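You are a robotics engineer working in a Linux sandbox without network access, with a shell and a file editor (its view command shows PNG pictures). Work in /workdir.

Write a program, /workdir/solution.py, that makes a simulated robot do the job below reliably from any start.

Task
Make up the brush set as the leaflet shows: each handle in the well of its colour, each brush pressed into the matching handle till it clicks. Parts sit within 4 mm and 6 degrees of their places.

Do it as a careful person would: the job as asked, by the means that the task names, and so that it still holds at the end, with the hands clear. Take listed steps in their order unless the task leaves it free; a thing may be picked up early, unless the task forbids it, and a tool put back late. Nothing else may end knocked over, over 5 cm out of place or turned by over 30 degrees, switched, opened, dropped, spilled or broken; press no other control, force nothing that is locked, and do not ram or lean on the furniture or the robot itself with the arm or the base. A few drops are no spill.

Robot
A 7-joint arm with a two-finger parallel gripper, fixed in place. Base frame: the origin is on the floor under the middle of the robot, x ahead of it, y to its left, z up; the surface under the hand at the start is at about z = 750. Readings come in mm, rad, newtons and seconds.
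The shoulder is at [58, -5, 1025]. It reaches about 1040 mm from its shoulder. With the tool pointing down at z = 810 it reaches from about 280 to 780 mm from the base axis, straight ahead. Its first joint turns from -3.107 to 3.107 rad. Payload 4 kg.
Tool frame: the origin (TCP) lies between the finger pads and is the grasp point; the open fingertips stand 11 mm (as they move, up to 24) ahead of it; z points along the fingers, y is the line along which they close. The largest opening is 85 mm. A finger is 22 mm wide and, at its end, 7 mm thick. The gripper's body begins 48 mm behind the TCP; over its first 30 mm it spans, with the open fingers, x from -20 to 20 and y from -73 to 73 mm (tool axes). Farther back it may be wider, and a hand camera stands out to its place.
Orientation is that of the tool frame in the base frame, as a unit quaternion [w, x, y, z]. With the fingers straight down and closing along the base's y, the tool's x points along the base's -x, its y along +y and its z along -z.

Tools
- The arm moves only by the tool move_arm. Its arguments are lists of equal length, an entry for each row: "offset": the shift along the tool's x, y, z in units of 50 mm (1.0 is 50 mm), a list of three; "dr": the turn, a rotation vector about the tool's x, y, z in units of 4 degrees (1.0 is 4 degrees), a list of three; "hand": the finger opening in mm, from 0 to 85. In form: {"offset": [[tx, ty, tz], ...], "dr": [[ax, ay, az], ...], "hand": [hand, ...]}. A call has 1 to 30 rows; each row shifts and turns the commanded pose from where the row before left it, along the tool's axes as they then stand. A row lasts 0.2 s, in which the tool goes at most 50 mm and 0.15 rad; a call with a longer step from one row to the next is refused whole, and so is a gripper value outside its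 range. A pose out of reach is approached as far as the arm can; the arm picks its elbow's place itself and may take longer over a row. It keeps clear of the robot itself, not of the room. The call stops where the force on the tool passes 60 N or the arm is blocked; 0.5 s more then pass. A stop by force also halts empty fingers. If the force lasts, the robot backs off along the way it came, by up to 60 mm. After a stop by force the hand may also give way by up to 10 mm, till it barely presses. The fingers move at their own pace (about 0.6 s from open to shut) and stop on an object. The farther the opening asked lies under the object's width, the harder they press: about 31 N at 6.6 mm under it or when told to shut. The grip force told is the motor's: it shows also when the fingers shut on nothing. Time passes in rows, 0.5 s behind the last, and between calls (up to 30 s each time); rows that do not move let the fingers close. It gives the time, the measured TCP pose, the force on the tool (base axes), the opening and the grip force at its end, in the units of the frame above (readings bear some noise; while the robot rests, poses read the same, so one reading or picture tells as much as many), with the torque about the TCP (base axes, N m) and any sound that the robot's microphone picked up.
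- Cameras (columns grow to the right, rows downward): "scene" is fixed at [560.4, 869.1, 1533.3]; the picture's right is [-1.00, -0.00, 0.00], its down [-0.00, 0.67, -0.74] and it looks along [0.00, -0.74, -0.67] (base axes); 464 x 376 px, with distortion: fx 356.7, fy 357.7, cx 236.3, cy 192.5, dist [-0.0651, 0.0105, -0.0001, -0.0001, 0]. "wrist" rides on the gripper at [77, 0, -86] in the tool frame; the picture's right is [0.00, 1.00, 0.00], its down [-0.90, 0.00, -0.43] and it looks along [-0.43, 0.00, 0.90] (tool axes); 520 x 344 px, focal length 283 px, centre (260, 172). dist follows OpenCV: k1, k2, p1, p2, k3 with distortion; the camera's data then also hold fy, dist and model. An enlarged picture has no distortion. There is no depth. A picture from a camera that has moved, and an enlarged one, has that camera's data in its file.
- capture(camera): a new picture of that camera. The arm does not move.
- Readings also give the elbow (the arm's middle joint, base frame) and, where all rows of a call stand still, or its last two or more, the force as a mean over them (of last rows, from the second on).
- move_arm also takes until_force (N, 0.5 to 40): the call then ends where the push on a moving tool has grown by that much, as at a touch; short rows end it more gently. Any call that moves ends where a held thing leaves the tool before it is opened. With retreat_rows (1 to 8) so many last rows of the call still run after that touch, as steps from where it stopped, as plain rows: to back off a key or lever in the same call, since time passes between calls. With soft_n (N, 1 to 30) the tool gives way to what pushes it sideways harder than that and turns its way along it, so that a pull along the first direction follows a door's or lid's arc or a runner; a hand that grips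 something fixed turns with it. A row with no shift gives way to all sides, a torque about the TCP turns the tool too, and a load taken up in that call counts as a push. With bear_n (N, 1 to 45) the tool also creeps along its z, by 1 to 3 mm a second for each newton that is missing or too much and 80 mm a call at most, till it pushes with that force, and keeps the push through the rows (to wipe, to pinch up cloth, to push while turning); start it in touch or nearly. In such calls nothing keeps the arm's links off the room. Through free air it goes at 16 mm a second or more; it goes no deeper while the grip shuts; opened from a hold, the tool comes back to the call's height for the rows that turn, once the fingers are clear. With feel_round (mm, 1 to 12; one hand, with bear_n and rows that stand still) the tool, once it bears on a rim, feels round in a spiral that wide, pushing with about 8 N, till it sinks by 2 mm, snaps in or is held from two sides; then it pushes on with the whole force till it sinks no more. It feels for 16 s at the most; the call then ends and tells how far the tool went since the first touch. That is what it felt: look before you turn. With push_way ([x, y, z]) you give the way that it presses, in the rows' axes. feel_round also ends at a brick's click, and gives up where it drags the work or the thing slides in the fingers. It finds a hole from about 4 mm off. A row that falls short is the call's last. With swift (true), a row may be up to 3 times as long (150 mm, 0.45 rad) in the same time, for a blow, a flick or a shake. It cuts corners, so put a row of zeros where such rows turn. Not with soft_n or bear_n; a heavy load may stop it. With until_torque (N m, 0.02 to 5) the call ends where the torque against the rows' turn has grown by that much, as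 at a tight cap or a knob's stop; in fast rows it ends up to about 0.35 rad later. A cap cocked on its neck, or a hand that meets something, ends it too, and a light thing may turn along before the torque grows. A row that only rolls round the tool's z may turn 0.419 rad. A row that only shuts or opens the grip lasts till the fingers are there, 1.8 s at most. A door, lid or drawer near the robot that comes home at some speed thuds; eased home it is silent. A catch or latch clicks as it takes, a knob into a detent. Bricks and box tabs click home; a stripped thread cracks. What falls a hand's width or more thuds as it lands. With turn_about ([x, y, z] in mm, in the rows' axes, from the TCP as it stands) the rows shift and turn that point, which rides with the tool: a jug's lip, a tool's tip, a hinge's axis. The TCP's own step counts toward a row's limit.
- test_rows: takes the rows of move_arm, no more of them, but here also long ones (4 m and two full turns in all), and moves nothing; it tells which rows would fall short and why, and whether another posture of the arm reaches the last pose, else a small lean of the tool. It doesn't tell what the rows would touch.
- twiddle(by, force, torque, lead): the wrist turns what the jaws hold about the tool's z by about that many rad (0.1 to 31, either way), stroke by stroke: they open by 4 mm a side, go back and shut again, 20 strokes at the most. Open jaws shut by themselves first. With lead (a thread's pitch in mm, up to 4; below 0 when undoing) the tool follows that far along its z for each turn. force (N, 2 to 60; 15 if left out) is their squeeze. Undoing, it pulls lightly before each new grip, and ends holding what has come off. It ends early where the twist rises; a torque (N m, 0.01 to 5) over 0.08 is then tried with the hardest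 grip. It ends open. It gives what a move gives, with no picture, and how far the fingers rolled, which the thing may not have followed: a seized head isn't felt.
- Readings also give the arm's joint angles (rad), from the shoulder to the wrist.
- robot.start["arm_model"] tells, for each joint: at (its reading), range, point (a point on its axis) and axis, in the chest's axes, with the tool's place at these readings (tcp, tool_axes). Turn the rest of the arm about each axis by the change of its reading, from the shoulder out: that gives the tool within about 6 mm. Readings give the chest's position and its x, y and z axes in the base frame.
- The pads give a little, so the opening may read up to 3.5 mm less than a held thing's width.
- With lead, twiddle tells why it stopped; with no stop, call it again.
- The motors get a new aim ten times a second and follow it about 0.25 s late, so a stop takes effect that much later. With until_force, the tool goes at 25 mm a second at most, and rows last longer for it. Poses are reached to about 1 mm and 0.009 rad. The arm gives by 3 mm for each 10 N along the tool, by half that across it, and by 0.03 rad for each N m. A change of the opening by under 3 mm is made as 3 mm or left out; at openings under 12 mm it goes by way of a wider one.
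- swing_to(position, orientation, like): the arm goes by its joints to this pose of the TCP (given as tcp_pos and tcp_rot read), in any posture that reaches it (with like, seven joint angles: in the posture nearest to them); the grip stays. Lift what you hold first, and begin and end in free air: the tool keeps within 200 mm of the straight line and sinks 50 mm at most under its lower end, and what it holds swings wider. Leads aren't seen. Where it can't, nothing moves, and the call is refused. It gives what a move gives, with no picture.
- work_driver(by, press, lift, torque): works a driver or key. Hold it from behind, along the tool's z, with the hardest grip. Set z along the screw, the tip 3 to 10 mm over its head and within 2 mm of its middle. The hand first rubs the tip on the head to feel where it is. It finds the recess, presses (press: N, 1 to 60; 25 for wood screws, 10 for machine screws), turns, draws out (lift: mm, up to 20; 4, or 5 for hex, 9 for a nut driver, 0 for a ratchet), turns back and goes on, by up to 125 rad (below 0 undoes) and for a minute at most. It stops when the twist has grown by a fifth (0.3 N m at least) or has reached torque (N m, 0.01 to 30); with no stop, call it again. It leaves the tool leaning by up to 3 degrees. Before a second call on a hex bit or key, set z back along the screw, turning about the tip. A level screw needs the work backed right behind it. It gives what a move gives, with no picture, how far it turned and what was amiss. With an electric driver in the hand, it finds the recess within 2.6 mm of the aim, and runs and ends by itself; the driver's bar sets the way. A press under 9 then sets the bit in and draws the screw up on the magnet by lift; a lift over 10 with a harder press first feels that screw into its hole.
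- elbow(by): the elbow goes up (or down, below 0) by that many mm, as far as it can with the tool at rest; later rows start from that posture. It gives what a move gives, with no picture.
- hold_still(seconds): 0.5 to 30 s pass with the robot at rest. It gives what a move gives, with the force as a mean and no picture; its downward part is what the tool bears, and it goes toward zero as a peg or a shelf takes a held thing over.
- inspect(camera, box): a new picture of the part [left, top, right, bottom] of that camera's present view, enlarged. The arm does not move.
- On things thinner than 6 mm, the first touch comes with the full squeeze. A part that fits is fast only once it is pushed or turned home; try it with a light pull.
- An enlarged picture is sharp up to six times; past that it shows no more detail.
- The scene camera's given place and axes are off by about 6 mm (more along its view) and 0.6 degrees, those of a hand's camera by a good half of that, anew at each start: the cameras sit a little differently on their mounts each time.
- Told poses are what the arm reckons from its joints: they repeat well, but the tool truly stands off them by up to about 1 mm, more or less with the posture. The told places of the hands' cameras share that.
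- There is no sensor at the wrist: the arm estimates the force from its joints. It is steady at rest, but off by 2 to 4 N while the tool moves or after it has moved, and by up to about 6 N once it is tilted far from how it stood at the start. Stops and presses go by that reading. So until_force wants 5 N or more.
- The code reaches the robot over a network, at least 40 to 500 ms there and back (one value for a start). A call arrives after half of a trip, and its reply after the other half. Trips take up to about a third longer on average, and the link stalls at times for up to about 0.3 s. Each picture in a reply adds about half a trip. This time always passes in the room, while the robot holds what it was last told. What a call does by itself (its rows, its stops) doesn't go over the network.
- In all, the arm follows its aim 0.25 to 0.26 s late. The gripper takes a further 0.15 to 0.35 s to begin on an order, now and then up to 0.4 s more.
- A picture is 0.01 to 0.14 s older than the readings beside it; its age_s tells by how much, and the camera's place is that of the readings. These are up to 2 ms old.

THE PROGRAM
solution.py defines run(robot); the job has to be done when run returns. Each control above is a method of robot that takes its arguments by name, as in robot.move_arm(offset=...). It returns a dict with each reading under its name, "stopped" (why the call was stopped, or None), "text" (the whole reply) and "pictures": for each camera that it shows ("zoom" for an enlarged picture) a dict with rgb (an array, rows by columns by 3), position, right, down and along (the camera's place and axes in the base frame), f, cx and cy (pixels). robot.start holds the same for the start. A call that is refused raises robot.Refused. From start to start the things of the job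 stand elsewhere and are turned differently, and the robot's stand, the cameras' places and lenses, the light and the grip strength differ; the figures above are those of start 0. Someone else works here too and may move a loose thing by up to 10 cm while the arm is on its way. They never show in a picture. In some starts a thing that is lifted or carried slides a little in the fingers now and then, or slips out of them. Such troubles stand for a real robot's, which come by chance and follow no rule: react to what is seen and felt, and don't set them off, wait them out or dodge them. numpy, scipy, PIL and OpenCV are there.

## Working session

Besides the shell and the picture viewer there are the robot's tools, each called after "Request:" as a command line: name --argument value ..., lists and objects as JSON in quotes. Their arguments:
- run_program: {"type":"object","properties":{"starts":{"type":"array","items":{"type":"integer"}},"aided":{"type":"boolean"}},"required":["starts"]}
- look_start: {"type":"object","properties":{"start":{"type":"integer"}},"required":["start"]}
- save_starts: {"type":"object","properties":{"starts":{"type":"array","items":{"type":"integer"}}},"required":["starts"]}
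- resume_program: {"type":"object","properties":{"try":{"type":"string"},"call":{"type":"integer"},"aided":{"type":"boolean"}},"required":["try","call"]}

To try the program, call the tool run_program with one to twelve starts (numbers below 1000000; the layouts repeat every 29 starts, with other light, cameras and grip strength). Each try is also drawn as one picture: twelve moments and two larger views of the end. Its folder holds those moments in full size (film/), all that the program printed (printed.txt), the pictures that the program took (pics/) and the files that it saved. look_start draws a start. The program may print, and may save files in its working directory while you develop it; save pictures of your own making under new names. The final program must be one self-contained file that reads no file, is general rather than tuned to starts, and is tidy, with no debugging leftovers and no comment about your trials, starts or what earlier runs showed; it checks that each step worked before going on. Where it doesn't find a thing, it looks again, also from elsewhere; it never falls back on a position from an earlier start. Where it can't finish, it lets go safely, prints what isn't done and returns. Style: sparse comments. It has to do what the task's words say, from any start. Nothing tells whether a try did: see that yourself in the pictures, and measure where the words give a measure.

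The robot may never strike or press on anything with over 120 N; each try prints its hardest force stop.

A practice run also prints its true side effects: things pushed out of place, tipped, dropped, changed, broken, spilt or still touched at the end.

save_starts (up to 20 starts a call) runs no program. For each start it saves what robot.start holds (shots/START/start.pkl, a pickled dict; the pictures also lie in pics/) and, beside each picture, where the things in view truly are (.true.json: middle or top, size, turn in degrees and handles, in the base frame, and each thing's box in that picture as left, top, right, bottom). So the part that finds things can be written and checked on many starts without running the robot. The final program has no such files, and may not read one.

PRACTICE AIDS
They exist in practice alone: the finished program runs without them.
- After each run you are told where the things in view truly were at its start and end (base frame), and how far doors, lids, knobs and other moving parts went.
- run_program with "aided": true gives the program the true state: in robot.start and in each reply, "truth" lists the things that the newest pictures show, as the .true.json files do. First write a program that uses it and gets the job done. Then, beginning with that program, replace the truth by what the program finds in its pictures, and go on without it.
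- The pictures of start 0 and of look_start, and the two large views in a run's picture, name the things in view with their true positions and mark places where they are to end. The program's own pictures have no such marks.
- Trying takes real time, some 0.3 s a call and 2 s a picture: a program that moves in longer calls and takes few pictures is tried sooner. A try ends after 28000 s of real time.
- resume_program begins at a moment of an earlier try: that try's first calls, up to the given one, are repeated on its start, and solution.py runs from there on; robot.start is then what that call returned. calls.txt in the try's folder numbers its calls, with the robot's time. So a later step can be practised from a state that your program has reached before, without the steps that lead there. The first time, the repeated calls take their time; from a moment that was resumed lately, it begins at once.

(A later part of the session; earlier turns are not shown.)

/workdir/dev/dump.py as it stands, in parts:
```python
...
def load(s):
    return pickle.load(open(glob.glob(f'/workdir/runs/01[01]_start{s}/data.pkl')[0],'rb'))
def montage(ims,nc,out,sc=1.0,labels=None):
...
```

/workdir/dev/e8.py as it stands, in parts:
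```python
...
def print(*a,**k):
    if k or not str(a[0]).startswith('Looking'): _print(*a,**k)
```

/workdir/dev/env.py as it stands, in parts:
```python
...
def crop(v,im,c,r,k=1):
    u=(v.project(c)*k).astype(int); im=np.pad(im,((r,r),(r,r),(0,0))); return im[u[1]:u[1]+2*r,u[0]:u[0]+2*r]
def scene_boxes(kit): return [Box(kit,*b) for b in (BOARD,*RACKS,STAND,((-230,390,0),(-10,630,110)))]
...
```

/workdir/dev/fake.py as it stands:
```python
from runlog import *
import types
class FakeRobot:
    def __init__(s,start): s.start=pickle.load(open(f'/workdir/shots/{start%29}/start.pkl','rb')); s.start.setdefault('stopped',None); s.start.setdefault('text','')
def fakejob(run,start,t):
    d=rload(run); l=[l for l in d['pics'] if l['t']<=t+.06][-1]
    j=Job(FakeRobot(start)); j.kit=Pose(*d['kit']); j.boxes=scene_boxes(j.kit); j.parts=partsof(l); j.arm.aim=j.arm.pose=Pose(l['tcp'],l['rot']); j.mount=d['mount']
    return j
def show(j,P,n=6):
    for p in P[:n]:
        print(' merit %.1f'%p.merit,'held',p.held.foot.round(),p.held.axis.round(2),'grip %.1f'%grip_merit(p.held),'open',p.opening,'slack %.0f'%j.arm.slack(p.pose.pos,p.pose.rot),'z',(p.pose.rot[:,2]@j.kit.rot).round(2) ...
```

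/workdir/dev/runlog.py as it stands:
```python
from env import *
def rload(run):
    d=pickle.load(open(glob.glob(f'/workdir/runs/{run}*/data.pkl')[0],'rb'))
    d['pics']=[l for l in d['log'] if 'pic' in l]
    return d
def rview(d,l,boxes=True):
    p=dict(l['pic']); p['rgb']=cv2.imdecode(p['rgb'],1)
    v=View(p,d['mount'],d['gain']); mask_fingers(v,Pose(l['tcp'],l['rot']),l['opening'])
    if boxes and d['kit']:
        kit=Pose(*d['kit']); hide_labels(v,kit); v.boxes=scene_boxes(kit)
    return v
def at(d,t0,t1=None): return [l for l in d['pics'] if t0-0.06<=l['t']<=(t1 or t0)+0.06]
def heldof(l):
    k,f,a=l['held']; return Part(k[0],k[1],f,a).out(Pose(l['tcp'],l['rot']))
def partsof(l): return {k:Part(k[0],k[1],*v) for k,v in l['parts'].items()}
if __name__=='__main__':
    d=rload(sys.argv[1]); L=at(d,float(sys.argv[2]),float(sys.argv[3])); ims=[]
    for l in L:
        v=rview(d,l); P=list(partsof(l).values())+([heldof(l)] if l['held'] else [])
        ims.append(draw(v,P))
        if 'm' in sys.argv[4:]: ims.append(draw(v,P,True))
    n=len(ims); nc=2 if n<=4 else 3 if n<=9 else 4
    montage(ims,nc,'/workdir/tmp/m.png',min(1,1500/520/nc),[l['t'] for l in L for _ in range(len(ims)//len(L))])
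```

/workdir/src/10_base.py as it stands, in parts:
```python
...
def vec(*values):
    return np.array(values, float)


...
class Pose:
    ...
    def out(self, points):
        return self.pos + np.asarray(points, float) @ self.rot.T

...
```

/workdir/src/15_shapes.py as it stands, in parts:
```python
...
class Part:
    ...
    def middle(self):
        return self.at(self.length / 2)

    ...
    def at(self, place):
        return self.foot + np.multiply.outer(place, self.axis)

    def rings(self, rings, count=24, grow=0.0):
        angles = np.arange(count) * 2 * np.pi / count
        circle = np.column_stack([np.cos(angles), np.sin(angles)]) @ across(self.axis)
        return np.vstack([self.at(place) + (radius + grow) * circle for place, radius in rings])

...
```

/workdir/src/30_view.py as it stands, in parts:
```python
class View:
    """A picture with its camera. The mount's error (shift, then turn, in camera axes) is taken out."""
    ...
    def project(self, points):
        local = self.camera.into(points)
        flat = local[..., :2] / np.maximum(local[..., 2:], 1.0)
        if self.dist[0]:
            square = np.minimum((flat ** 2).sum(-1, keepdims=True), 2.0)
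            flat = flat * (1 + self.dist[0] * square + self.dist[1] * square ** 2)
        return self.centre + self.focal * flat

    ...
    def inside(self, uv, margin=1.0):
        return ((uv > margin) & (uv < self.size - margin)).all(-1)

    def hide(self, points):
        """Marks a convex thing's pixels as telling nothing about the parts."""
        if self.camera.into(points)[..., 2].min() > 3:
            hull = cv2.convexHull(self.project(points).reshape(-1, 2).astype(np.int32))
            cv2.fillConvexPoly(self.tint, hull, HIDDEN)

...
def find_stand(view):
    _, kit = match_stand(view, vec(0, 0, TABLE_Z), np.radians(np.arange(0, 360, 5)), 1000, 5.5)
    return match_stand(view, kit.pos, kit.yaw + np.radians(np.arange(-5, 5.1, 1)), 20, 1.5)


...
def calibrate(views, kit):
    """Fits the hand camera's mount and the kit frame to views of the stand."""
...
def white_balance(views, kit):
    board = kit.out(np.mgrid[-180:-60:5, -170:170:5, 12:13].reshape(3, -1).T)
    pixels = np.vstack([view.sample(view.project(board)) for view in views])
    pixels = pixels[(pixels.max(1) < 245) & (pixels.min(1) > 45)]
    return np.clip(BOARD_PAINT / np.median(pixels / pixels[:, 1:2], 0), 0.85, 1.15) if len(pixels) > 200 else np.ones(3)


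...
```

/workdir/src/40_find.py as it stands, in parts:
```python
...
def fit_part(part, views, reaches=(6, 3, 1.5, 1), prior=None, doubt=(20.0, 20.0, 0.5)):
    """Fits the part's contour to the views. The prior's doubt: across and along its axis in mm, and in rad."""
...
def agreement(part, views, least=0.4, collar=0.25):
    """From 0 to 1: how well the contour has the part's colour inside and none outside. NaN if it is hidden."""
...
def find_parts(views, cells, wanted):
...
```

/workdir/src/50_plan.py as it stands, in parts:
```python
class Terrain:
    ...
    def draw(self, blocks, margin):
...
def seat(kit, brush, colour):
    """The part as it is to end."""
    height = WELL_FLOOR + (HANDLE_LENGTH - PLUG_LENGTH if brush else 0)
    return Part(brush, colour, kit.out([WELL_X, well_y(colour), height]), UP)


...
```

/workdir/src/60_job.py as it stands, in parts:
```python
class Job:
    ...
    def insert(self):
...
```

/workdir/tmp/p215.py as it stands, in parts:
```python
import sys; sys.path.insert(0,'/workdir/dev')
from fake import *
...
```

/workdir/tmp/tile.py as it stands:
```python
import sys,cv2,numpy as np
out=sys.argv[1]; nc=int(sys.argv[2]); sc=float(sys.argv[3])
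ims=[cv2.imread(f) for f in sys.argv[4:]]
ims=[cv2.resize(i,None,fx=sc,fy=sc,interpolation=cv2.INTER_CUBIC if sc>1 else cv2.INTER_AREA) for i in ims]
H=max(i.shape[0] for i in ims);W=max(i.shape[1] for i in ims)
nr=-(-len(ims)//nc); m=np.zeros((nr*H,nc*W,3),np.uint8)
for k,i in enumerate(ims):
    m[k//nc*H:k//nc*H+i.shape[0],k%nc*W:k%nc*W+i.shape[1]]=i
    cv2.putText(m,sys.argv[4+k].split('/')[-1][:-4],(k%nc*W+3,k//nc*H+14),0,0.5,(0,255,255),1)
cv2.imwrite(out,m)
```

Request:
run_program --starts '[227,228,229,230,231,232,233,234,235,236,238,244]'

```text
start 227: the program ran to its end; ended at 687 s after 491 calls; force stops 0; side effects: none; picture: runs/024_start227/film.png
truly, at the start (base frame, mm): red brush handle middle [756.0, 304.0, 797.0], turned -69.0 degrees; orange brush handle middle [684.0, 420.0, 785.0], turned -89.0 degrees; yellow brush handle middle [615.0, 428.0, 785.0], turned 58.0 degrees; green brush handle middle [576.0, 224.0, 797.0], turned 13.0 degrees; blue brush handle middle [657.0, 248.0, 797.0], turned 77.0 degrees; purple brush handle middle [474.0, 259.0, 797.0], turned -39.0 degrees; red tube brush middle [665.0, -138.0, 824.0], turned 0.0 degrees; orange tube brush middle [535.0, -202.0, 824.0], turned 0.0 degrees; yellow tube brush middle [600.0, -138.0, 824.0], turned 0.0 degrees; green tube brush middle [665.0, -202.0, 824.0], turned 0.0 degrees; blue tube brush middle [532.0, -269.0, 767.0], turned -134.0 degrees; purple tube brush middle [583.0, -17.0, 780.0], turned 83.0 degrees; brush set kit board middle [635.0, 80.0, 764.0], turned -90.0 degrees; white brush stand middle [730.0, 80.0, 778.0], turned -90.0 degrees
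truly, at the end (base frame, mm): red brush handle middle [737.0, 195.0, 803.0], turned -71.0 degrees; orange brush handle middle [738.0, 148.0, 803.0], turned -80.0 degrees; yellow brush handle middle [737.0, 103.0, 803.0], turned 59.0 degrees; green brush handle middle [737.0, 56.0, 803.0], turned 17.0 degrees; blue brush handle middle [737.0, 10.0, 803.0], turned 82.0 degrees; purple brush handle middle [739.0, -34.0, 803.0], turned -30.0 degrees; red tube brush middle [737.0, 195.0, 885.0], turned 24.0 degrees; orange tube brush middle [738.0, 148.0, 885.0], turned 50.0 degrees; yellow tube brush middle [737.0, 103.0, 885.0], turned 4.0 degrees; green tube brush middle [737.0, 56.0, 885.0], turned 10.0 degrees; blue tube brush middle [737.0, 10.0, 885.0], turned -126.0 degrees; purple tube brush middle [739.0, -34.0, 885.0], turned -70.0 degrees; brush set kit board middle [635.0, 80.0, 764.0], turned -90.0 degrees; white brush stand middle [730.0, 80.0, 778.0], turned -90.0 degrees
The brush set is made up.

start 228: the program ran to its end; ended at 672 s after 520 calls; force stops 0; side effects: none; picture: runs/024_start228/film.png
truly, at the start (base frame, mm): red brush handle middle [531.0, -447.0, 785.0], turned -80.0 degrees; orange brush handle middle [458.0, -464.0, 797.0], turned -17.0 degrees; yellow brush handle middle [609.0, -706.0, 797.0], turned 57.0 degrees; green brush handle middle [305.0, -556.0, 797.0], turned -139.0 degrees; blue brush handle middle [405.0, -603.0, 797.0], turned 26.0 degrees; purple brush handle middle [367.0, -442.0, 785.0], turned -150.0 degrees; red tube brush middle [62.0, -665.0, 824.0], turned -90.0 degrees; orange tube brush middle [-2.0, -535.0, 824.0], turned -90.0 degrees; yellow tube brush middle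 [62.0, -600.0, 824.0], turned -90.0 degrees; green tube brush middle [-2.0, -665.0, 824.0], turned -90.0 degrees; blue tube brush middle [158.0, -541.0, 777.0], turned -44.0 degrees; purple tube brush middle [-26.0, -394.0, 768.0], turned -83.0 degrees
truly, at the end (base frame, mm): red brush handle middle [394.0, -738.0, 803.0], turned -54.0 degrees; orange brush handle middle [348.0, -738.0, 803.0], turned 2.0 degrees; yellow brush handle middle [303.0, -738.0, 803.0], turned 72.0 degrees; green brush handle middle [256.0, -738.0, 803.0], turned -149.0 degrees; blue brush handle middle [210.0, -737.0, 803.0], turned 27.0 degrees; purple brush handle middle [164.0, -737.0, 803.0], turned -156.0 degrees; red tube brush middle [394.0, -738.0, 885.0], turned -70.0 degrees; orange tube brush middle [348.0, -738.0, 885.0], turned -66.0 degrees; yellow tube brush middle [303.0, -738.0, 885.0], turned -90.0 degrees; green tube brush middle [256.0, -738.0, 885.0], turned -81.0 degrees; blue tube brush middle [210.0, -738.0, 885.0], turned -165.0 degrees; purple tube brush middle [164.0, -737.0, 885.0], turned -70.0 degrees; brush set kit board middle [280.0, -635.0, 764.0], turned 180.0 degrees
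The brush set is made up.

start 229: the program ran to its end; ended at 775 s after 509 calls; force stops 0; side effects: none; picture: runs/024_start229/film.png
truly, at the start (base frame, mm): red brush handle middle [503.0, 95.0, 797.0], turned 159.0 degrees; orange brush handle middle [479.0, 490.0, 797.0], turned 19.0 degrees; yellow brush handle middle [609.0, 246.0, 797.0], turned -93.0 degrees; green brush handle middle [751.0, 408.0, 797.0], turned 8.0 degrees; blue brush handle middle [425.0, 256.0, 759.0], turned 89.0 degrees; purple brush handle middle [662.0, 497.0, 797.0], turned -117.0 degrees; red tube brush middle [665.0, -38.0, 824.0], turned 0.0 degrees; orange tube brush middle [535.0, -102.0, 824.0], turned 0.0 degrees; yellow tube brush middle [600.0, -38.0, 824.0], turned 0.0 degrees; green tube brush middle [665.0, -102.0, 824.0], turned 0.0 degrees; blue tube brush middle [642.0, -219.0, 764.0], turned 99.0 degrees; purple tube brush middle [549.0, -186.0, 768.0], turned -160.0 degrees; brush set kit board middle [635.0, 180.0, 764.0], turned -90.0 degrees; white brush stand middle [730.0, 180.0, 778.0], turned -90.0 degrees
truly, at the end (base frame, mm): red brush handle middle [737.0, 294.0, 803.0], turned 174.0 degrees; orange brush handle middle [738.0, 248.0, 803.0], turned 94.0 degrees; yellow brush handle middle [737.0, 202.0, 803.0], turned -93.0 degrees; green brush handle middle [737.0, 156.0, 803.0], turned 29.0 degrees; blue brush handle middle [738.0, 111.0, 803.0], turned -139.0 degrees; purple brush handle middle [739.0, 66.0, 803.0], turned -82.0 degrees; red tube brush middle [737.0, 294.0, 885.0], turned -36.0 degrees; orange tube brush middle [738.0, 248.0, 885.0], turned 9.0 degrees; yellow tube brush middle [737.0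, 202.0, 885.0], turned 0.0 degrees; green tube brush middle [737.0, 156.0, 885.0], turned 13.0 degrees; blue tube brush middle [738.0, 111.0, 885.0], turned 29.0 degrees; purple tube brush middle [739.0, 66.0, 885.0], turned -100.0 degrees; brush set kit board middle [635.0, 180.0, 764.0], turned -90.0 degrees; white brush stand middle [730.0, 180.0, 778.0], turned -90.0 degrees
The brush set is made up.

start 230: the program ran to its end; ended at 1163 s after 822 calls; force stops 0; side effects: none; picture: runs/024_start230/film.png
truly, at the start (base frame, mm): red brush handle middle [574.0, 425.0, 785.0], turned -43.0 degrees; orange brush handle middle [514.0, 153.0, 797.0], turned 78.0 degrees; yellow brush handle middle [738.0, 346.0, 797.0], turned -116.0 degrees; green brush handle middle [514.0, 14.0, 797.0], turned 58.0 degrees; blue brush handle middle [655.0, -14.0, 797.0], turned -42.0 degrees; purple brush handle middle [523.0, 421.0, 785.0], turned -31.0 degrees; red tube brush middle [665.0, -138.0, 824.0], turned 0.0 degrees; orange tube brush middle [535.0, -202.0, 824.0], turned 0.0 degrees; yellow tube brush middle [600.0, -138.0, 824.0], turned 0.0 degrees; green tube brush middle [665.0, -202.0, 824.0], turned 0.0 degrees; blue tube brush middle [625.0, -291.0, 764.0], turned -110.0 degrees; purple tube brush middle [494.0, -59.0, 779.0], turned 112.0 degrees; brush set kit board middle [635.0, 80.0, 764.0], turned -90.0 degrees; white brush stand middle [730.0, 80.0, 778.0], turned -90.0 degrees
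truly, at the end (base frame, mm): red brush handle middle [737.0, 195.0, 803.0], turned -70.0 degrees; orange brush handle middle [737.0, 148.0, 803.0], turned 79.0 degrees; yellow brush handle middle [738.0, 102.0, 803.0], turned -101.0 degrees; green brush handle middle [739.0, 56.0, 803.0], turned -120.0 degrees; blue brush handle middle [739.0, 10.0, 803.0], turned -151.0 degrees; purple brush handle middle [738.0, -36.0, 803.0], turned 4.0 degrees; red tube brush middle [737.0, 195.0, 885.0], turned 0.0 degrees; orange tube brush middle [737.0, 148.0, 885.0], turned 25.0 degrees; yellow tube brush middle [738.0, 102.0, 885.0], turned 8.0 degrees; green tube brush middle [739.0, 56.0, 885.0], turned -5.0 degrees; blue tube brush middle [739.0, 10.0, 885.0], turned -165.0 degrees; purple tube brush middle [738.0, -36.0, 885.0], turned -100.0 degrees; brush set kit board middle [635.0, 80.0, 764.0], turned -90.0 degrees; white brush stand middle [730.0, 80.0, 778.0], turned -90.0 degrees
Looking again: stopped in row 8: the held thing left the tool; the commanded pose is now the measured one
Looking again: stopped in row 14: the held thing left the tool; the commanded pose is now the measured one
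Looking again: stopped in row 7: the held thing left the tool; the commanded pose is now the measured one
Looking again: stopped in row 8: the held thing left the tool; the commanded pose is now the measured one
The brush set is made up.

start 231: the program ran to its end; ended at 663 s after 521 calls; force stops 0; side effects: none; picture: runs/024_start231/film.png
truly, at the start (base frame, mm): red brush handle middle [483.0, 88.0, 797.0], turned -121.0 degrees; orange brush handle middle [713.0, 490.0, 782.0], turned -151.0 degrees; yellow brush handle middle [537.0, 489.0, 782.0], turned 96.0 degrees; green brush handle middle [514.0, 15.0, 797.0], turned -20.0 degrees; blue brush handle middle [482.0, 408.0, 797.0], turned 110.0 degrees; purple brush handle middle [537.0, 147.0, 797.0], turned 36.0 degrees; red tube brush middle [665.0, -88.0, 824.0], turned 0.0 degrees; orange tube brush middle [535.0, -152.0, 824.0], turned 0.0 degrees; yellow tube brush middle [600.0, -88.0, 824.0], turned 0.0 degrees; green tube brush middle [665.0, -152.0, 824.0], turned 0.0 degrees; blue tube brush middle [675.0, -241.0, 765.0], turned -27.0 degrees; purple tube brush middle [598.0, -3.0, 780.0], turned 67.0 degrees
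truly, at the end (base frame, mm): red brush handle middle [737.0, 244.0, 803.0], turned -110.0 degrees; orange brush handle middle [738.0, 198.0, 803.0], turned 171.0 degrees; yellow brush handle middle [737.0, 153.0, 803.0], turned 58.0 degrees; green brush handle middle [737.0, 107.0, 803.0], turned -6.0 degrees; blue brush handle middle [737.0, 61.0, 803.0], turned 124.0 degrees; purple brush handle middle [738.0, 15.0, 803.0], turned 33.0 degrees; red tube brush middle [737.0, 244.0, 885.0], turned 0.0 degrees; orange tube brush middle [739.0, 198.0, 885.0], turned 50.0 degrees; yellow tube brush middle [737.0, 153.0, 885.0], turned 1.0 degrees; green tube brush middle [737.0, 107.0, 885.0], turned 11.0 degrees; blue tube brush middle [738.0, 61.0, 885.0], turned -104.0 degrees; purple tube brush middle [738.0, 15.0, 885.0], turned -156.0 degrees; brush set kit board middle [635.0, 130.0, 764.0], turned -90.0 degrees; white brush stand middle [730.0, 130.0, 778.0], turned -90.0 degrees
The brush set is made up.

start 232: the program ran to its end; ended at 679 s after 547 calls; force stops 0; side effects: none; picture: runs/024_start232/film.png
truly, at the start (base frame, mm): red brush handle middle [478.0, 356.0, 797.0], turned -90.0 degrees; orange brush handle middle [643.0, 242.0, 797.0], turned 18.0 degrees; yellow brush handle middle [530.0, 277.0, 797.0], turned -58.0 degrees; green brush handle middle [511.0, 477.0, 785.0], turned -112.0 degrees; blue brush handle middle [721.0, 335.0, 797.0], turned -179.0 degrees; purple brush handle middle [736.0, 383.0, 797.0], turned -43.0 degrees; red tube brush middle [665.0, -88.0, 824.0], turned 0.0 degrees; orange tube brush middle [535.0, -152.0, 824.0], turned 0.0 degrees; yellow tube brush middle [600.0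, -88.0, 824.0], turned 0.0 degrees; green tube brush middle [665.0, -152.0, 824.0], turned 0.0 degrees; blue tube brush middle [643.0, -303.0, 765.0], turned -127.0 degrees; purple tube brush middle [508.0, 16.0, 780.0], turned -51.0 degrees; brush set kit board middle [635.0, 130.0, 764.0], turned -90.0 degrees; white brush stand middle [730.0, 130.0, 778.0], turned -90.0 degrees
truly, at the end (base frame, mm): red brush handle middle [738.0, 245.0, 803.0], turned -90.0 degrees; orange brush handle middle [737.0, 198.0, 803.0], turned 88.0 degrees; yellow brush handle middle [739.0, 152.0, 803.0], turned -39.0 degrees; green brush handle middle [738.0, 106.0, 803.0], turned -103.0 degrees; blue brush handle middle [738.0, 60.0, 803.0], turned -179.0 degrees; purple brush handle middle [738.0, 14.0, 803.0], turned -3.0 degrees; red tube brush middle [738.0, 245.0, 885.0], turned 0.0 degrees; orange tube brush middle [738.0, 198.0, 885.0], turned 45.0 degrees; yellow tube brush middle [739.0, 152.0, 885.0], turned 10.0 degrees; green tube brush middle [738.0, 106.0, 885.0], turned -96.0 degrees; blue tube brush middle [738.0, 60.0, 885.0], turned -140.0 degrees; purple tube brush middle [738.0, 14.0, 885.0], turned -149.0 degrees; brush set kit board middle [635.0, 130.0, 764.0], turned -90.0 degrees; white brush stand middle [730.0, 130.0, 778.0], turned -90.0 degrees
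Looking again: stopped in row 20: the held thing left the tool; the commanded pose is now the measured one
The brush set is made up.

start 233: the program ran to its end; ended at 801 s after 583 calls; force stops 0; side effects: none; picture: runs/024_start233/film.png
truly, at the start (base frame, mm): red brush handle middle [662.0, 142.0, 797.0], turned 62.0 degrees; orange brush handle middle [743.0, 256.0, 797.0], turned -114.0 degrees; yellow brush handle middle [706.0, 377.0, 797.0], turned -144.0 degrees; green brush handle middle [448.0, 43.0, 785.0], turned 40.0 degrees; blue brush handle middle [539.0, 93.0, 797.0], turned 45.0 degrees; purple brush handle middle [495.0, 59.0, 797.0], turned -68.0 degrees; red tube brush middle [665.0, -138.0, 824.0], turned 0.0 degrees; orange tube brush middle [535.0, -202.0, 824.0], turned 0.0 degrees; yellow tube brush middle [600.0, -138.0, 824.0], turned 0.0 degrees; green tube brush middle [665.0, -202.0, 824.0], turned 0.0 degrees; blue tube brush middle [525.0, 183.0, 777.0], turned -45.0 degrees; purple tube brush middle [724.0, -184.0, 780.0], turned 25.0 degrees; brush set kit board middle [635.0, 80.0, 764.0], turned -90.0 degrees
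truly, at the end (base frame, mm): red brush handle middle [737.0, 195.0, 803.0], turned 63.0 degrees; orange brush handle middle [737.0, 149.0, 803.0], turned -49.0 degrees; yellow brush handle middle [737.0, 102.0, 803.0], turned -143.0 degrees; green brush handle middle [738.0, 56.0, 803.0], turned 29.0 degrees; blue brush handle middle [737.0, 12.0, 803.0], turned 45.0 degrees; purple brush handle middle [738.0, -36.0, 803.0], turned -59.0 degrees; red tube brush middle [737.0, 195.0, 885.0], turned 0.0 degrees; orange tube brush middle [737.0, 149.0, 885.0], turned 50.0 degrees; yellow tube brush middle [737.0, 102.0, 885.0], turned 0.0 degrees; green tube brush middle [738.0, 56.0, 885.0], turned 10.0 degrees; blue tube brush middle [737.0, 12.0, 885.0], turned -69.0 degrees; purple tube brush middle [737.0, -36.0, 885.0], turned -160.0 degrees; brush set kit board middle [635.0, 80.0, 764.0], turned -90.0 degrees; white brush stand middle [730.0, 80.0, 778.0], turned -90.0 degrees
Looking again: the blue brush has moved
The brush set is made up.

start 234: the program ran to its end; ended at 692 s after 499 calls; force stops 0; side effects: none; picture: runs/024_start234/film.png
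truly, at the start (base frame, mm): red brush handle middle [629.0, 195.0, 797.0], turned -106.0 degrees; orange brush handle middle [633.0, 255.0, 797.0], turned -34.0 degrees; yellow brush handle middle [548.0, 139.0, 797.0], turned 131.0 degrees; green brush handle middle [585.0, 169.0, 797.0], turned 145.0 degrees; blue brush handle middle [530.0, 207.0, 797.0], turned -83.0 degrees; purple brush handle middle [536.0, 436.0, 785.0], turned 84.0 degrees; red tube brush middle [665.0, -138.0, 824.0], turned 0.0 degrees; orange tube brush middle [535.0, -202.0, 824.0], turned 0.0 degrees; yellow tube brush middle [600.0, -138.0, 824.0], turned 0.0 degrees; green tube brush middle [665.0, -202.0, 824.0], turned 0.0 degrees; blue tube brush middle [513.0, -48.0, 777.0], turned 8.0 degrees; purple tube brush middle [559.0, 38.0, 780.0], turned 3.0 degrees
truly, at the end (base frame, mm): red brush handle middle [738.0, 195.0, 803.0], turned -106.0 degrees; orange brush handle middle [739.0, 149.0, 803.0], turned 16.0 degrees; yellow brush handle middle [737.0, 102.0, 803.0], turned 133.0 degrees; green brush handle middle [737.0, 56.0, 803.0], turned 141.0 degrees; blue brush handle middle [737.0, 11.0, 803.0], turned -86.0 degrees; purple brush handle middle [737.0, -36.0, 803.0], turned 62.0 degrees; red tube brush middle [738.0, 195.0, 885.0], turned 0.0 degrees; orange tube brush middle [739.0, 149.0, 885.0], turned 50.0 degrees; yellow tube brush middle [737.0, 102.0, 885.0], turned 2.0 degrees; green tube brush middle [737.0, 56.0, 885.0], turned 11.0 degrees; blue tube brush middle [737.0, 11.0, 885.0], turned -170.0 degrees; purple tube brush middle [737.0, -36.0, 885.0], turned -161.0 degrees; brush set kit board middle [635.0, 80.0, 764.0], turned -90.0 degrees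; white brush stand middle [730.0, 80.0, 778.0], turned -90.0 degrees
The brush set is made up.

start 235: the program ran to its end; ended at 1553 s after 1131 calls; force stops 0; side effects: none; picture: runs/024_start235/film.png
truly, at the start (base frame, mm): red brush handle middle [655.0, 522.0, 785.0], turned 45.0 degrees; orange brush handle middle [438.0, 354.0, 785.0], turned -131.0 degrees; yellow brush handle middle [561.0, 205.0, 797.0], turned -77.0 degrees; green brush handle middle [665.0, 93.0, 797.0], turned -24.0 degrees; blue brush handle middle [517.0, 502.0, 797.0], turned 156.0 degrees; purple brush handle middle [479.0, 501.0, 797.0], turned -85.0 degrees; red tube brush middle [665.0, -38.0, 824.0], turned 0.0 degrees; orange tube brush middle [535.0, -102.0, 824.0], turned 0.0 degrees; yellow tube brush middle [600.0, -38.0, 824.0], turned 0.0 degrees; green tube brush middle [665.0, -102.0, 824.0], turned 0.0 degrees; blue tube brush middle [654.0, -187.0, 767.0], turned -154.0 degrees; purple tube brush middle [522.0, 43.0, 780.0], turned -61.0 degrees; brush set kit board middle [635.0, 180.0, 764.0], turned -90.0 degrees
truly, at the end (base frame, mm): red brush handle middle [737.0, 294.0, 803.0], turned 45.0 degrees; orange brush handle middle [737.0, 248.0, 803.0], turned -115.0 degrees; yellow brush handle middle [737.0, 202.0, 803.0], turned -25.0 degrees; green brush handle middle [737.0, 156.0, 803.0], turned -11.0 degrees; blue brush handle middle [737.0, 110.0, 803.0], turned -165.0 degrees; purple brush handle middle [737.0, 64.0, 803.0], turned 75.0 degrees; red tube brush middle [737.0, 294.0, 885.0], turned 10.0 degrees; orange tube brush middle [737.0, 248.0, 885.0], turned 35.0 degrees; yellow tube brush middle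 [737.0, 202.0, 885.0], turned 0.0 degrees; green tube brush middle [737.0, 156.0, 885.0], turned 10.0 degrees; blue tube brush middle [737.0, 110.0, 885.0], turned -120.0 degrees; purple tube brush middle [713.0, 21.0, 818.0], turned -171.0 degrees; brush set kit board middle [635.0, 180.0, 764.0], turned -90.0 degrees; white brush stand middle [730.0, 180.0, 778.0], turned -90.0 degrees
Looking again: stopped in row 6: the held thing left the tool; the commanded pose is now the measured one
Looking again: the yellow handle did not come away
Looking again: stopped in row 7: the held thing left the tool; the commanded pose is now the measured one
Looking again: stopped in row 4: the held thing left the tool; the commanded pose is now the measured one
Looking again: stopped in row 1: the held thing left the tool; the commanded pose is now the measured one
Looking again: the purple brush does not show in the hand
Looking again: the hand met something beside the purple brush
Looking again: the purple brush is not in sight
Looking again: the purple brush is not where it was
Looking again: no way to take the purple brush
Not in place: purple brush

start 236: the program ran to its end; ended at 753 s after 486 calls; force stops 0; side effects: none; picture: runs/024_start236/film.png
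truly, at the start (base frame, mm): red brush handle middle [622.0, 311.0, 797.0], turned 137.0 degrees; orange brush handle middle [439.0, 250.0, 785.0], turned -1.0 degrees; yellow brush handle middle [487.0, 274.0, 797.0], turned -171.0 degrees; green brush handle middle [703.0, 494.0, 785.0], turned -95.0 degrees; blue brush handle middle [719.0, 326.0, 797.0], turned 126.0 degrees; purple brush handle middle [462.0, 152.0, 797.0], turned -167.0 degrees; red tube brush middle [665.0, -88.0, 824.0], turned 0.0 degrees; orange tube brush middle [535.0, -152.0, 824.0], turned 0.0 degrees; yellow tube brush middle [600.0, -88.0, 824.0], turned 0.0 degrees; green tube brush middle [665.0, -152.0, 824.0], turned 0.0 degrees; blue tube brush middle [481.0, 50.0, 776.0], turned -131.0 degrees; purple tube brush middle [721.0, -227.0, 768.0], turned -95.0 degrees
truly, at the end (base frame, mm): red brush handle middle [738.0, 245.0, 803.0], turned 137.0 degrees; orange brush handle middle [737.0, 199.0, 803.0], turned 70.0 degrees; yellow brush handle middle [737.0, 152.0, 803.0], turned -164.0 degrees; green brush handle middle [737.0, 106.0, 803.0], turned -98.0 degrees; blue brush handle middle [737.0, 60.0, 803.0], turned 121.0 degrees; purple brush handle middle [737.0, 14.0, 803.0], turned -162.0 degrees; red tube brush middle [738.0, 245.0, 885.0], turned 0.0 degrees; orange tube brush middle [737.0, 199.0, 885.0], turned 43.0 degrees; yellow tube brush middle [737.0, 152.0, 885.0], turned 1.0 degrees; green tube brush middle [737.0, 106.0, 885.0], turned 11.0 degrees; blue tube brush middle [737.0, 60.0, 885.0], turned -140.0 degrees; purple tube brush middle [737.0, 14.0, 885.0], turned -153.0 degrees; brush set kit board middle [635.0, 130.0, 764.0], turned -90.0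 degrees; white brush stand middle [730.0, 130.0, 778.0], turned -90.0 degrees
The brush set is made up.

start 238: the program ran to its end; ended at 697 s after 522 calls; force stops 0; side effects: none; picture: runs/024_start238/film.png
truly, at the start (base frame, mm): red brush handle middle [442.0, -516.0, 797.0], turned -9.0 degrees; orange brush handle middle [606.0, -425.0, 759.0], turned 178.0 degrees; yellow brush handle middle [609.0, -618.0, 797.0], turned -73.0 degrees; green brush handle middle [470.0, -442.0, 785.0], turned 81.0 degrees; blue brush handle middle [421.0, -632.0, 797.0], turned -53.0 degrees; purple brush handle middle [372.0, -445.0, 785.0], turned -65.0 degrees; red tube brush middle [62.0, -665.0, 824.0], turned -90.0 degrees; orange tube brush middle [-2.0, -535.0, 824.0], turned -90.0 degrees; yellow tube brush middle [62.0, -600.0, 824.0], turned -90.0 degrees; green tube brush middle [-2.0, -665.0, 824.0], turned -90.0 degrees; blue tube brush middle [100.0, -500.0, 776.0], turned -147.0 degrees; purple tube brush middle [201.0, -516.0, 780.0], turned -27.0 degrees; brush set kit board middle [280.0, -635.0, 764.0], turned 180.0 degrees; white brush stand middle [280.0, -730.0, 778.0], turned 180.0 degrees
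truly, at the end (base frame, mm): red brush handle middle [394.0, -737.0, 803.0], turned 19.0 degrees; orange brush handle middle [348.0, -737.0, 803.0], turned 0.0 degrees; yellow brush handle middle [302.0, -737.0, 803.0], turned -63.0 degrees; green brush handle middle [256.0, -737.0, 803.0], turned 70.0 degrees; blue brush handle middle [211.0, -738.0, 803.0], turned -54.0 degrees; purple brush handle middle [164.0, -737.0, 803.0], turned -70.0 degrees; red tube brush middle [394.0, -737.0, 885.0], turned -60.0 degrees; orange tube brush middle [348.0, -737.0, 885.0], turned -69.0 degrees; yellow tube brush middle [302.0, -737.0, 885.0], turned -91.0 degrees; green tube brush middle [256.0, -737.0, 885.0], turned -86.0 degrees; blue tube brush middle [211.0, -738.0, 885.0], turned 166.0 degrees; purple tube brush middle [164.0, -737.0, 885.0], turned 150.0 degrees; brush set kit board middle [280.0, -635.0, 764.0], turned 180.0 degrees
The brush set is made up.

start 244: the program ran to its end; ended at 731 s after 568 calls; force stops 0; side effects: none; picture: runs/024_start244/film.png
truly, at the start (base frame, mm): red brush handle middle [640.0, 11.0, 797.0], turned -170.0 degrees; orange brush handle middle [505.0, 258.0, 797.0], turned 1.0 degrees; yellow brush handle middle [470.0, 347.0, 797.0], turned 65.0 degrees; green brush handle middle [497.0, -10.0, 797.0], turned -19.0 degrees; blue brush handle middle [466.0, 292.0, 797.0], turned -139.0 degrees; purple brush handle middle [551.0, 230.0, 797.0], turned -116.0 degrees; red tube brush middle [665.0, -138.0, 824.0], turned 0.0 degrees; orange tube brush middle [535.0, -202.0, 824.0], turned 0.0 degrees; yellow tube brush middle [600.0, -138.0, 824.0], turned 0.0 degrees; green tube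 brush middle [665.0, -202.0, 824.0], turned 0.0 degrees; blue tube brush middle [773.0, -338.0, 765.0], turned 146.0 degrees; purple tube brush middle [520.0, -303.0, 768.0], turned -80.0 degrees
truly, at the end (base frame, mm): red brush handle middle [738.0, 195.0, 803.0], turned -170.0 degrees; orange brush handle middle [737.0, 149.0, 803.0], turned 81.0 degrees; yellow brush handle middle [737.0, 102.0, 803.0], turned 66.0 degrees; green brush handle middle [737.0, 56.0, 803.0], turned -17.0 degrees; blue brush handle middle [738.0, 11.0, 803.0], turned -123.0 degrees; purple brush handle middle [737.0, -35.0, 803.0], turned -119.0 degrees; red tube brush middle [738.0, 195.0, 885.0], turned 0.0 degrees; orange tube brush middle [737.0, 149.0, 885.0], turned 50.0 degrees; yellow tube brush middle [737.0, 102.0, 885.0], turned 2.0 degrees; green tube brush middle [737.0, 56.0, 885.0], turned 6.0 degrees; blue tube brush middle [738.0, 11.0, 885.0], turned -155.0 degrees; purple tube brush middle [737.0, -35.0, 885.0], turned 42.0 degrees; brush set kit board middle [635.0, 80.0, 764.0], turned -90.0 degrees; white brush stand middle [730.0, 80.0, 778.0], turned -90.0 degrees
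Looking again: the fingers missed the blue brush
The brush set is made up.
```

View /workdir/runs/024_start235/film.png

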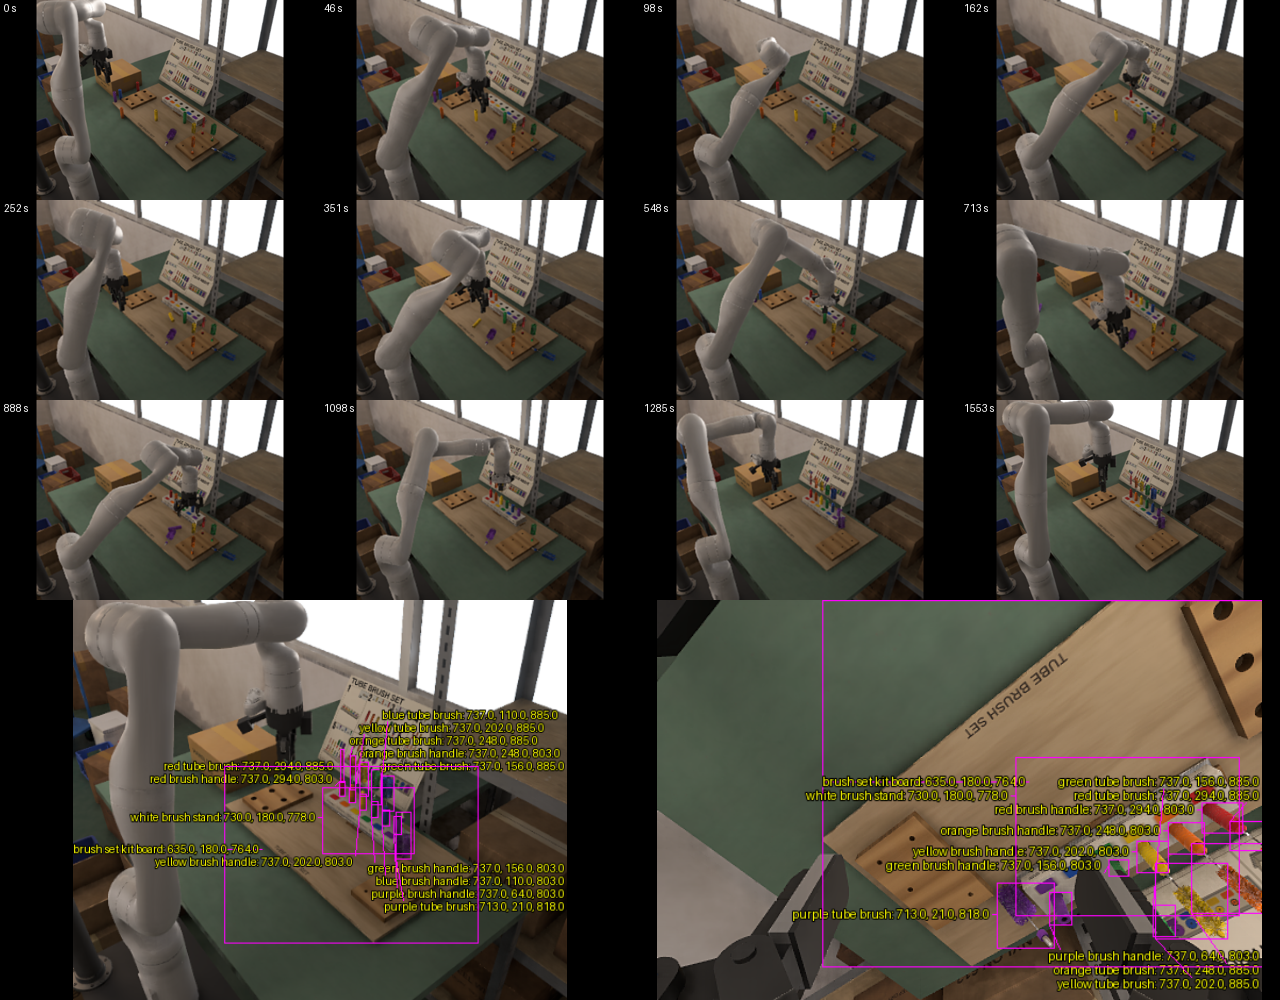

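```bash
cd /workdir && cp solution.py tmp/solution_024.py; cp -r src tmp/src_024; awk '$2>900' runs/024_start235/calls.txt | awk '$4=="inspect"{printf "%s:%s ",$1,$2}'; echo; ls runs/024_start235/pics | grep png | tr '\n' ' ' | tail -c 2600
```

```text
670:923.3 674:925.8 691:950.4 692:951.0 699:959.7 704:965.5 708:967.9 724:993.3 725:994.1 726:994.6 739:1014.8 743:1017.5 759:1043.3 760:1043.9 761:1044.5 772:1062.0 776:1064.7 792:1087.6 793:1088.7 794:1089.2 807:1108.6 811:1111.2 827:1133.8 828:1134.6 829:1135.2 842:1154.6 846:1157.5 864:1182.2 865:1183.0 866:1183.5 881:1207.9 885:1210.5 907:1244.4 908:1245.3 913:1251.8 914:1252.5 956:1313.0 960:1315.7 1073:1465.9 1077:1468.6 1123:1527.7 1124:1528.0 1125:1528.2 1126:1528.5 1127:1528.7 1128:1529.0 
st.png 209_wrist.png 213_wrist.png 216_wrist.png 224_wrist.png 225_zoom.png 228_wrist.png 229_zoom.png 251_wrist.png 252_zoom.png 255_wrist.png 256_zoom.png 274_wrist.png 277_wrist.png 280_wrist.png 283_wrist.png 286_wrist.png 290_wrist.png 293_wrist.png 296_wrist.png 299_wrist.png 302_wrist.png 305_wrist.png 310_wrist.png 311_zoom.png 314_wrist.png 315_zoom.png 321_wrist.png 322_zoom.png 325_wrist.png 326_zoom.png 357_wrist.png 360_wrist.png 363_wrist.png 366_wrist.png 369_wrist.png 372_wrist.png 375_wrist.png 379_wrist.png 382_wrist.png 385_wrist.png 388_wrist.png 392_wrist.png 393_zoom.png 397_wrist.png 398_zoom.png 404_wrist.png 405_zoom.png 408_wrist.png 409_zoom.png 423_wrist.png 424_zoom.png 425_zoom.png 433_wrist.png 434_zoom.png 438_wrist.png 439_zoom.png 442_wrist.png 443_zoom.png 458_wrist.png 459_zoom.png 460_zoom.png 469_wrist.png 470_zoom.png 479_wrist.png 480_zoom.png 483_wrist.png 484_zoom.png 505_wrist.png 506_zoom.png 507_zoom.png 514_wrist.png 515_zoom.png 520_wrist.png 521_zoom.png 524_wrist.png 525_zoom.png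 542_wrist.png 546_wrist.png 549_wrist.png 552_wrist.png 555_wrist.png 558_wrist.png 561_wrist.png 564_wrist.png 567_wrist.png 570_wrist.png 573_wrist.png 577_wrist.png 580_wrist.png 583_wrist.png 586_wrist.png 589_wrist.png 592_wrist.png 595_wrist.png 598_wrist.png 601_wrist.png 606_wrist.png 607_zoom.png 610_wrist.png 611_zoom.png 632_wrist.png 635_wrist.png 638_wrist.png 641_wrist.png 644_wrist.png 647_wrist.png 650_wrist.png 653_wrist.png 656_wrist.png 659_wrist.png 662_wrist.png 666_wrist.png 669_wrist.png 672_wrist.png 675_wrist.png 678_wrist.png 681_wrist.png 684_wrist.png 687_wrist.png 690_wrist.png 695_wrist.png 696_zoom.png 699_wrist.png 700_zoom.png 721_wrist.png 722_zoom.png 725_wrist.png 726_zoom.png 743_wrist.png 744_zoom.png 745_zoom.png 751_wrist.png 752_zoom.png 756_wrist.png 757_zoom.png 760_wrist.png 761_zoom.png 777_wrist.png 778_zoom.png 779_zoom.png 780_zoom.png 792_wrist.png 793_zoom.png 796_wrist.png 797_zoom.png 813_wrist.png 814_zoom.png 815_zoom.png 816_zoom.png 826_wrist.png 827_zoom.png 830_wrist.png 831_zoom.png 846_wrist.png 847_zoom.png 848_zoom.png 849_zoom.png 862_wrist.png 863_zoom.png 866_wrist.png 867_zoom.png 882_wrist.png 883_zoom.png 884_zoom.png 885_zoom.png 897_wrist.png 898_zoom.png 902_wrist.png 903_zoom.png 920_wrist.png 921_zoom.png 922_zoom.png 923_zoom.png 937_wrist.png 938_zoom.png 941_wrist.png 942_zoom.png 964_wrist.png 965_zoom.png 966_zoom.png 970_wrist.png 971_zoom.png 972_zoom.png 979_wrist.png 982_wrist.png 985_wrist.png 988_wrist.png 991_wrist.png 994_wrist.png 998_wrist.png 
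```

```bash
cd /workdir/runs/024_start235/pics && ls | grep png | sort -n | tail -62 | tr '\n' ' '; python3 /workdir/tmp/tile.py /workdir/tmp/m.png 4 0.72 937_wrist.png 938_zoom.png 941_wrist.png 942_zoom.png 964_wrist.png 965_zoom.png 966_zoom.png 970_wrist.png 971_zoom.png 972_zoom.png $(ls | grep zoom.png | sort -n | awk -F_ '$1>1000' | head -6); awk '$1>=885 && $1<=925' ../calls.txt | awk '{printf "%s:%s %s; ",$1,$2,substr($4,1,4)}'
```

```text
998_wrist.png 1001_wrist.png 1004_wrist.png 1007_wrist.png 1010_wrist.png 1014_wrist.png 1015_zoom.png 1018_wrist.png 1019_zoom.png 1032_wrist.png 1035_wrist.png 1038_wrist.png 1041_wrist.png 1044_wrist.png 1047_wrist.png 1051_wrist.png 1054_wrist.png 1057_wrist.png 1060_wrist.png 1063_wrist.png 1066_wrist.png 1069_wrist.png 1072_wrist.png 1075_wrist.png 1078_wrist.png 1081_wrist.png 1084_wrist.png 1087_wrist.png 1090_wrist.png 1097_wrist.png 1100_wrist.png 1103_wrist.png 1107_wrist.png 1110_wrist.png 1113_wrist.png 1116_wrist.png 1119_wrist.png 1122_wrist.png 1125_wrist.png 1128_wrist.png 1133_wrist.png 1134_zoom.png 1137_wrist.png 1138_zoom.png 1146_wrist.png 1149_wrist.png 1152_wrist.png 1155_wrist.png 1158_wrist.png 1161_wrist.png 1164_wrist.png 1167_wrist.png 1171_wrist.png 1174_wrist.png 1177_wrist.png 1184_wrist.png 1185_zoom.png 1186_zoom.png 1187_zoom.png 1188_zoom.png 1189_zoom.png 1190_zoom.png 885:1210.5 insp; 886:1212.8 move; 887:1213.1 test; 888:1214.7 move; 889:1215.8 move; 890:1218.6 move; 891:1220.4 move; 892:1221.8 move; 893:1222.0 test; 894:1225.3 move; 895:1226.8 move; 896:1226.9 test; 897:1227.1 test; 898:1230.1 move; 899:1232.8 move; 900:1235.4 move; 901:1238.1 move; 902:1239.3 move; 903:1239.5 test; 904:1242.6 move; 905:1244.0 move; 906:1244.2 capt; 907:1244.4 insp; 908:1245.3 insp; 909:1245.9 test; 910:1250.0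 move; 911:1251.4 move; 912:1251.5 capt; 913:1251.8 insp; 914:1252.5 insp; 915:1257.7 move; 916:1258.9 move; 917:1260.2 move; 918:1261.4 move; 919:1261.6 test; 920:1266.1 move; 921:1266.2 capt; 922:1266.5 test; 923:1269.5 move; 924:1269.7 capt; 925:1269.9 test; 
```

View /workdir/tmp/m.png

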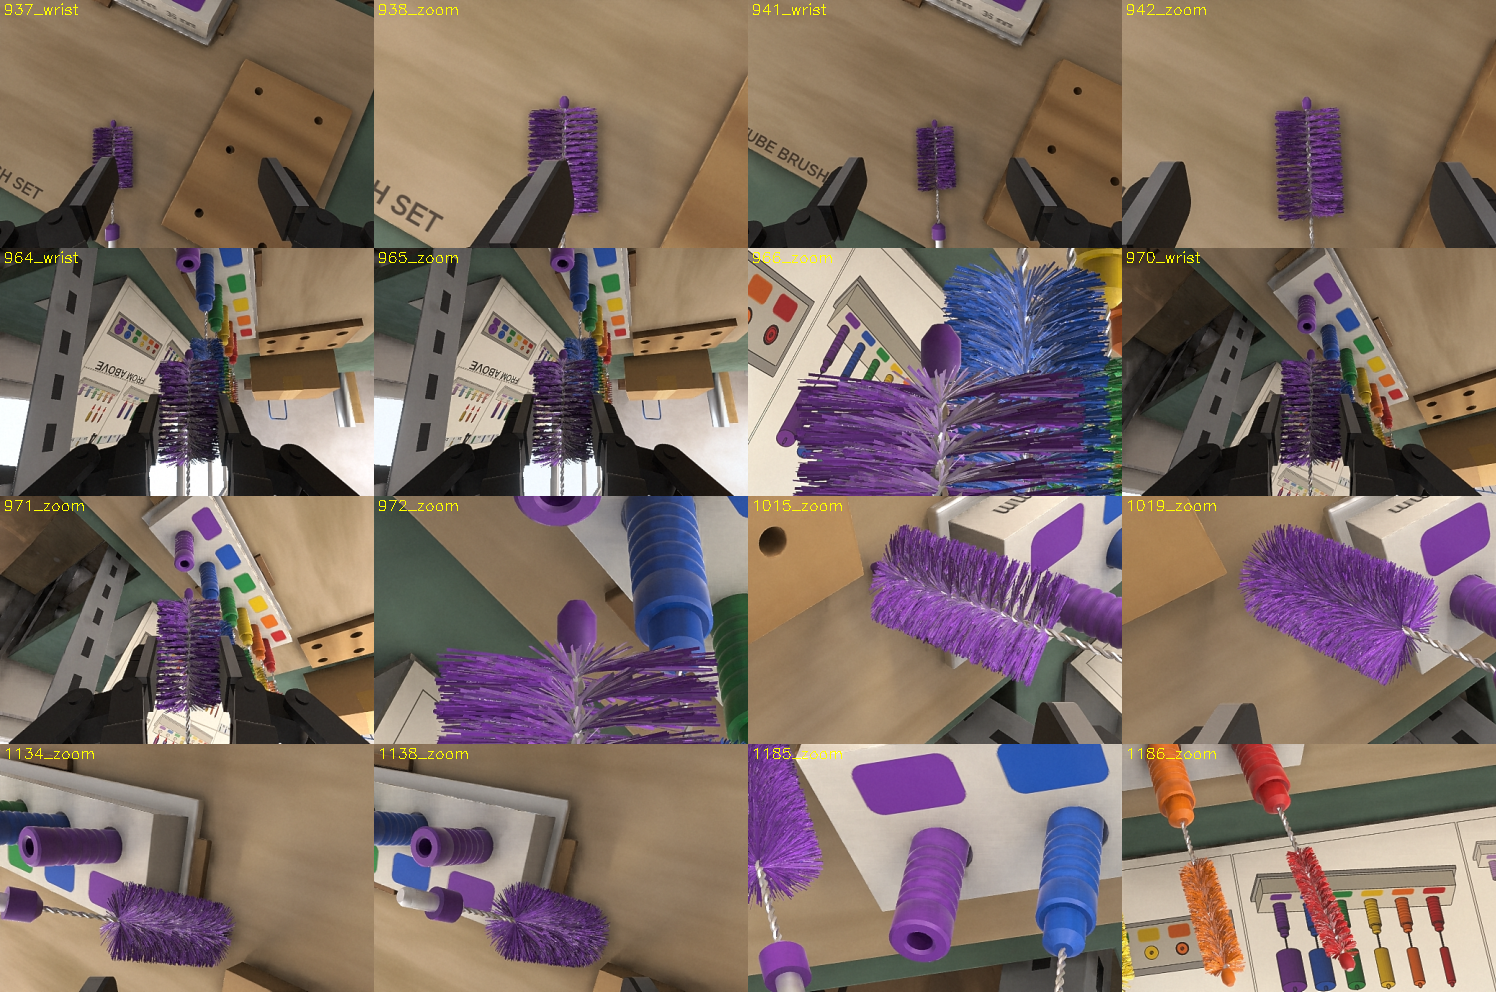

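```bash
cd /workdir; cat runs/024_start235/pics/937_wrist.json | tr -d ' \n' | cut -c1-600; echo; cat > dev/final.py <<'EOF'
from fake import *
import json,os
from PIL import Image
def finaljob(run,start):
    """Job rebuilt from the pictures of a run without logs; returns job, view(n)."""
    D=glob.glob(f'/workdir/runs/{run}*/pics')[0]
    files={int(os.path.basename(f).split('_')[0]):f for f in glob.glob(D+'/*.png') if 'scene' not in f}
    def pic(n):
        p=json.load(open(files[n][:-4]+'.json')); p['rgb']=np.array(Image.open(files[n]).convert('RGB')); return p
    j=Job(FakeRobot(start)); order=sorted(files)
    j.eye=Pose(vec(77,0,-86),j.eye.rot)
    wr=[n for n in order if 'wrist' in files[n] and n>0]
    V=[View(pic(n)) for n in wr[:5]]
    kit=max((find_stand(v) for v in V[:2]),key=lambda r:r[0])[1]
    j.mount,j.kit=calibrate(V,kit); j.gain=white_balance(V,j.kit); j.boxes=scene_boxes(j.kit)
    def view(n,opening=85.):
        cam=View(pic(max(w for w in wr if w<=n))).told; rot=cam.rot@j.eye.rot.T
        j.arm.pose=j.arm.aim=Pose(cam.pos-rot@j.eye.pos,rot); j.arm.opening=opening
        return j.view(pic(n))
    return j,view,wr
EOF
cat > tmp/f235.py <<'EOF'
import sys; sys.path.insert(0,'/workdir/dev')
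from final import *
j,view,wr=finaljob('024_start235',235); print(j.kit.pos,j.mount.round(3))
cells=j.kit.out(np.moveaxis(np.mgrid[-520:115:5,-560:480:5,4:135:5],0,-1))
V=[view(n) for n in wr if 632<=n<=690]; print(len(V))
for v,c in product(V,range(6)):
    p=seat(j.kit,False,c); v.hide(p.rings([(0,9),(70,9)],grow=3))
F=find_parts(V,cells,[(True,c) for c in range(6)])
for p in F.values(): print(p.name,p.middle.round(),p.axis.round(2),round(agreement(p,V),2))
p=F[True,5]; q=fit_part(replace(p,foot=p.at(171),axis=-p.axis),V,(6,3,2)); print(q.middle.round(),q.axis.round(2),agreement(q,V))
ims=[crop(v,draw(v,F.values(),k=2),p.at(85),170,2) for v in V if v.inside(v.project(p.at(85)),10)][:8]
montage(ims,4,'/workdir/tmp/m.png',1,['']*len(ims))
pickle.dump((p.foot,p.axis),open('/workdir/tmp/p235.pkl','wb'))
EOF
python3 tmp/f235.py
```

```text
{"position":[581.0,-3.6,972.8],"right":[0.4597,-0.8881,-0.003],"down":[-0.8807,-0.4555,-0.1303],"along":[0.1143,0.0625,-0.9914],"f":283.1,"cx":260.0,"cy":172.0,"age_s":0.056}

[728.9409944  179.130468   748.90589781] [-0.131 -0.594 -0.871 -0.004 -0.003  0.001]
20
orange brush [ 533. -102.  824.] [0. 0. 1.] 0.98
green brush [ 664. -102.  824.] [0.01 0.   1.  ] 0.94
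yellow brush [599. -38. 824.] [ 0.01 -0.    1.  ] 0.96
red brush [663. -38. 825.] [ 0.   -0.01  1.  ] 0.96
blue brush [ 652. -188.  766.] [ 0.32 -0.95 -0.06] 0.94
purple brush [563.  68. 776.] [-0.87 -0.47  0.13] 0.76
[520.  44. 780.] [ 0.87  0.49 -0.01] 0.917777003618793
```

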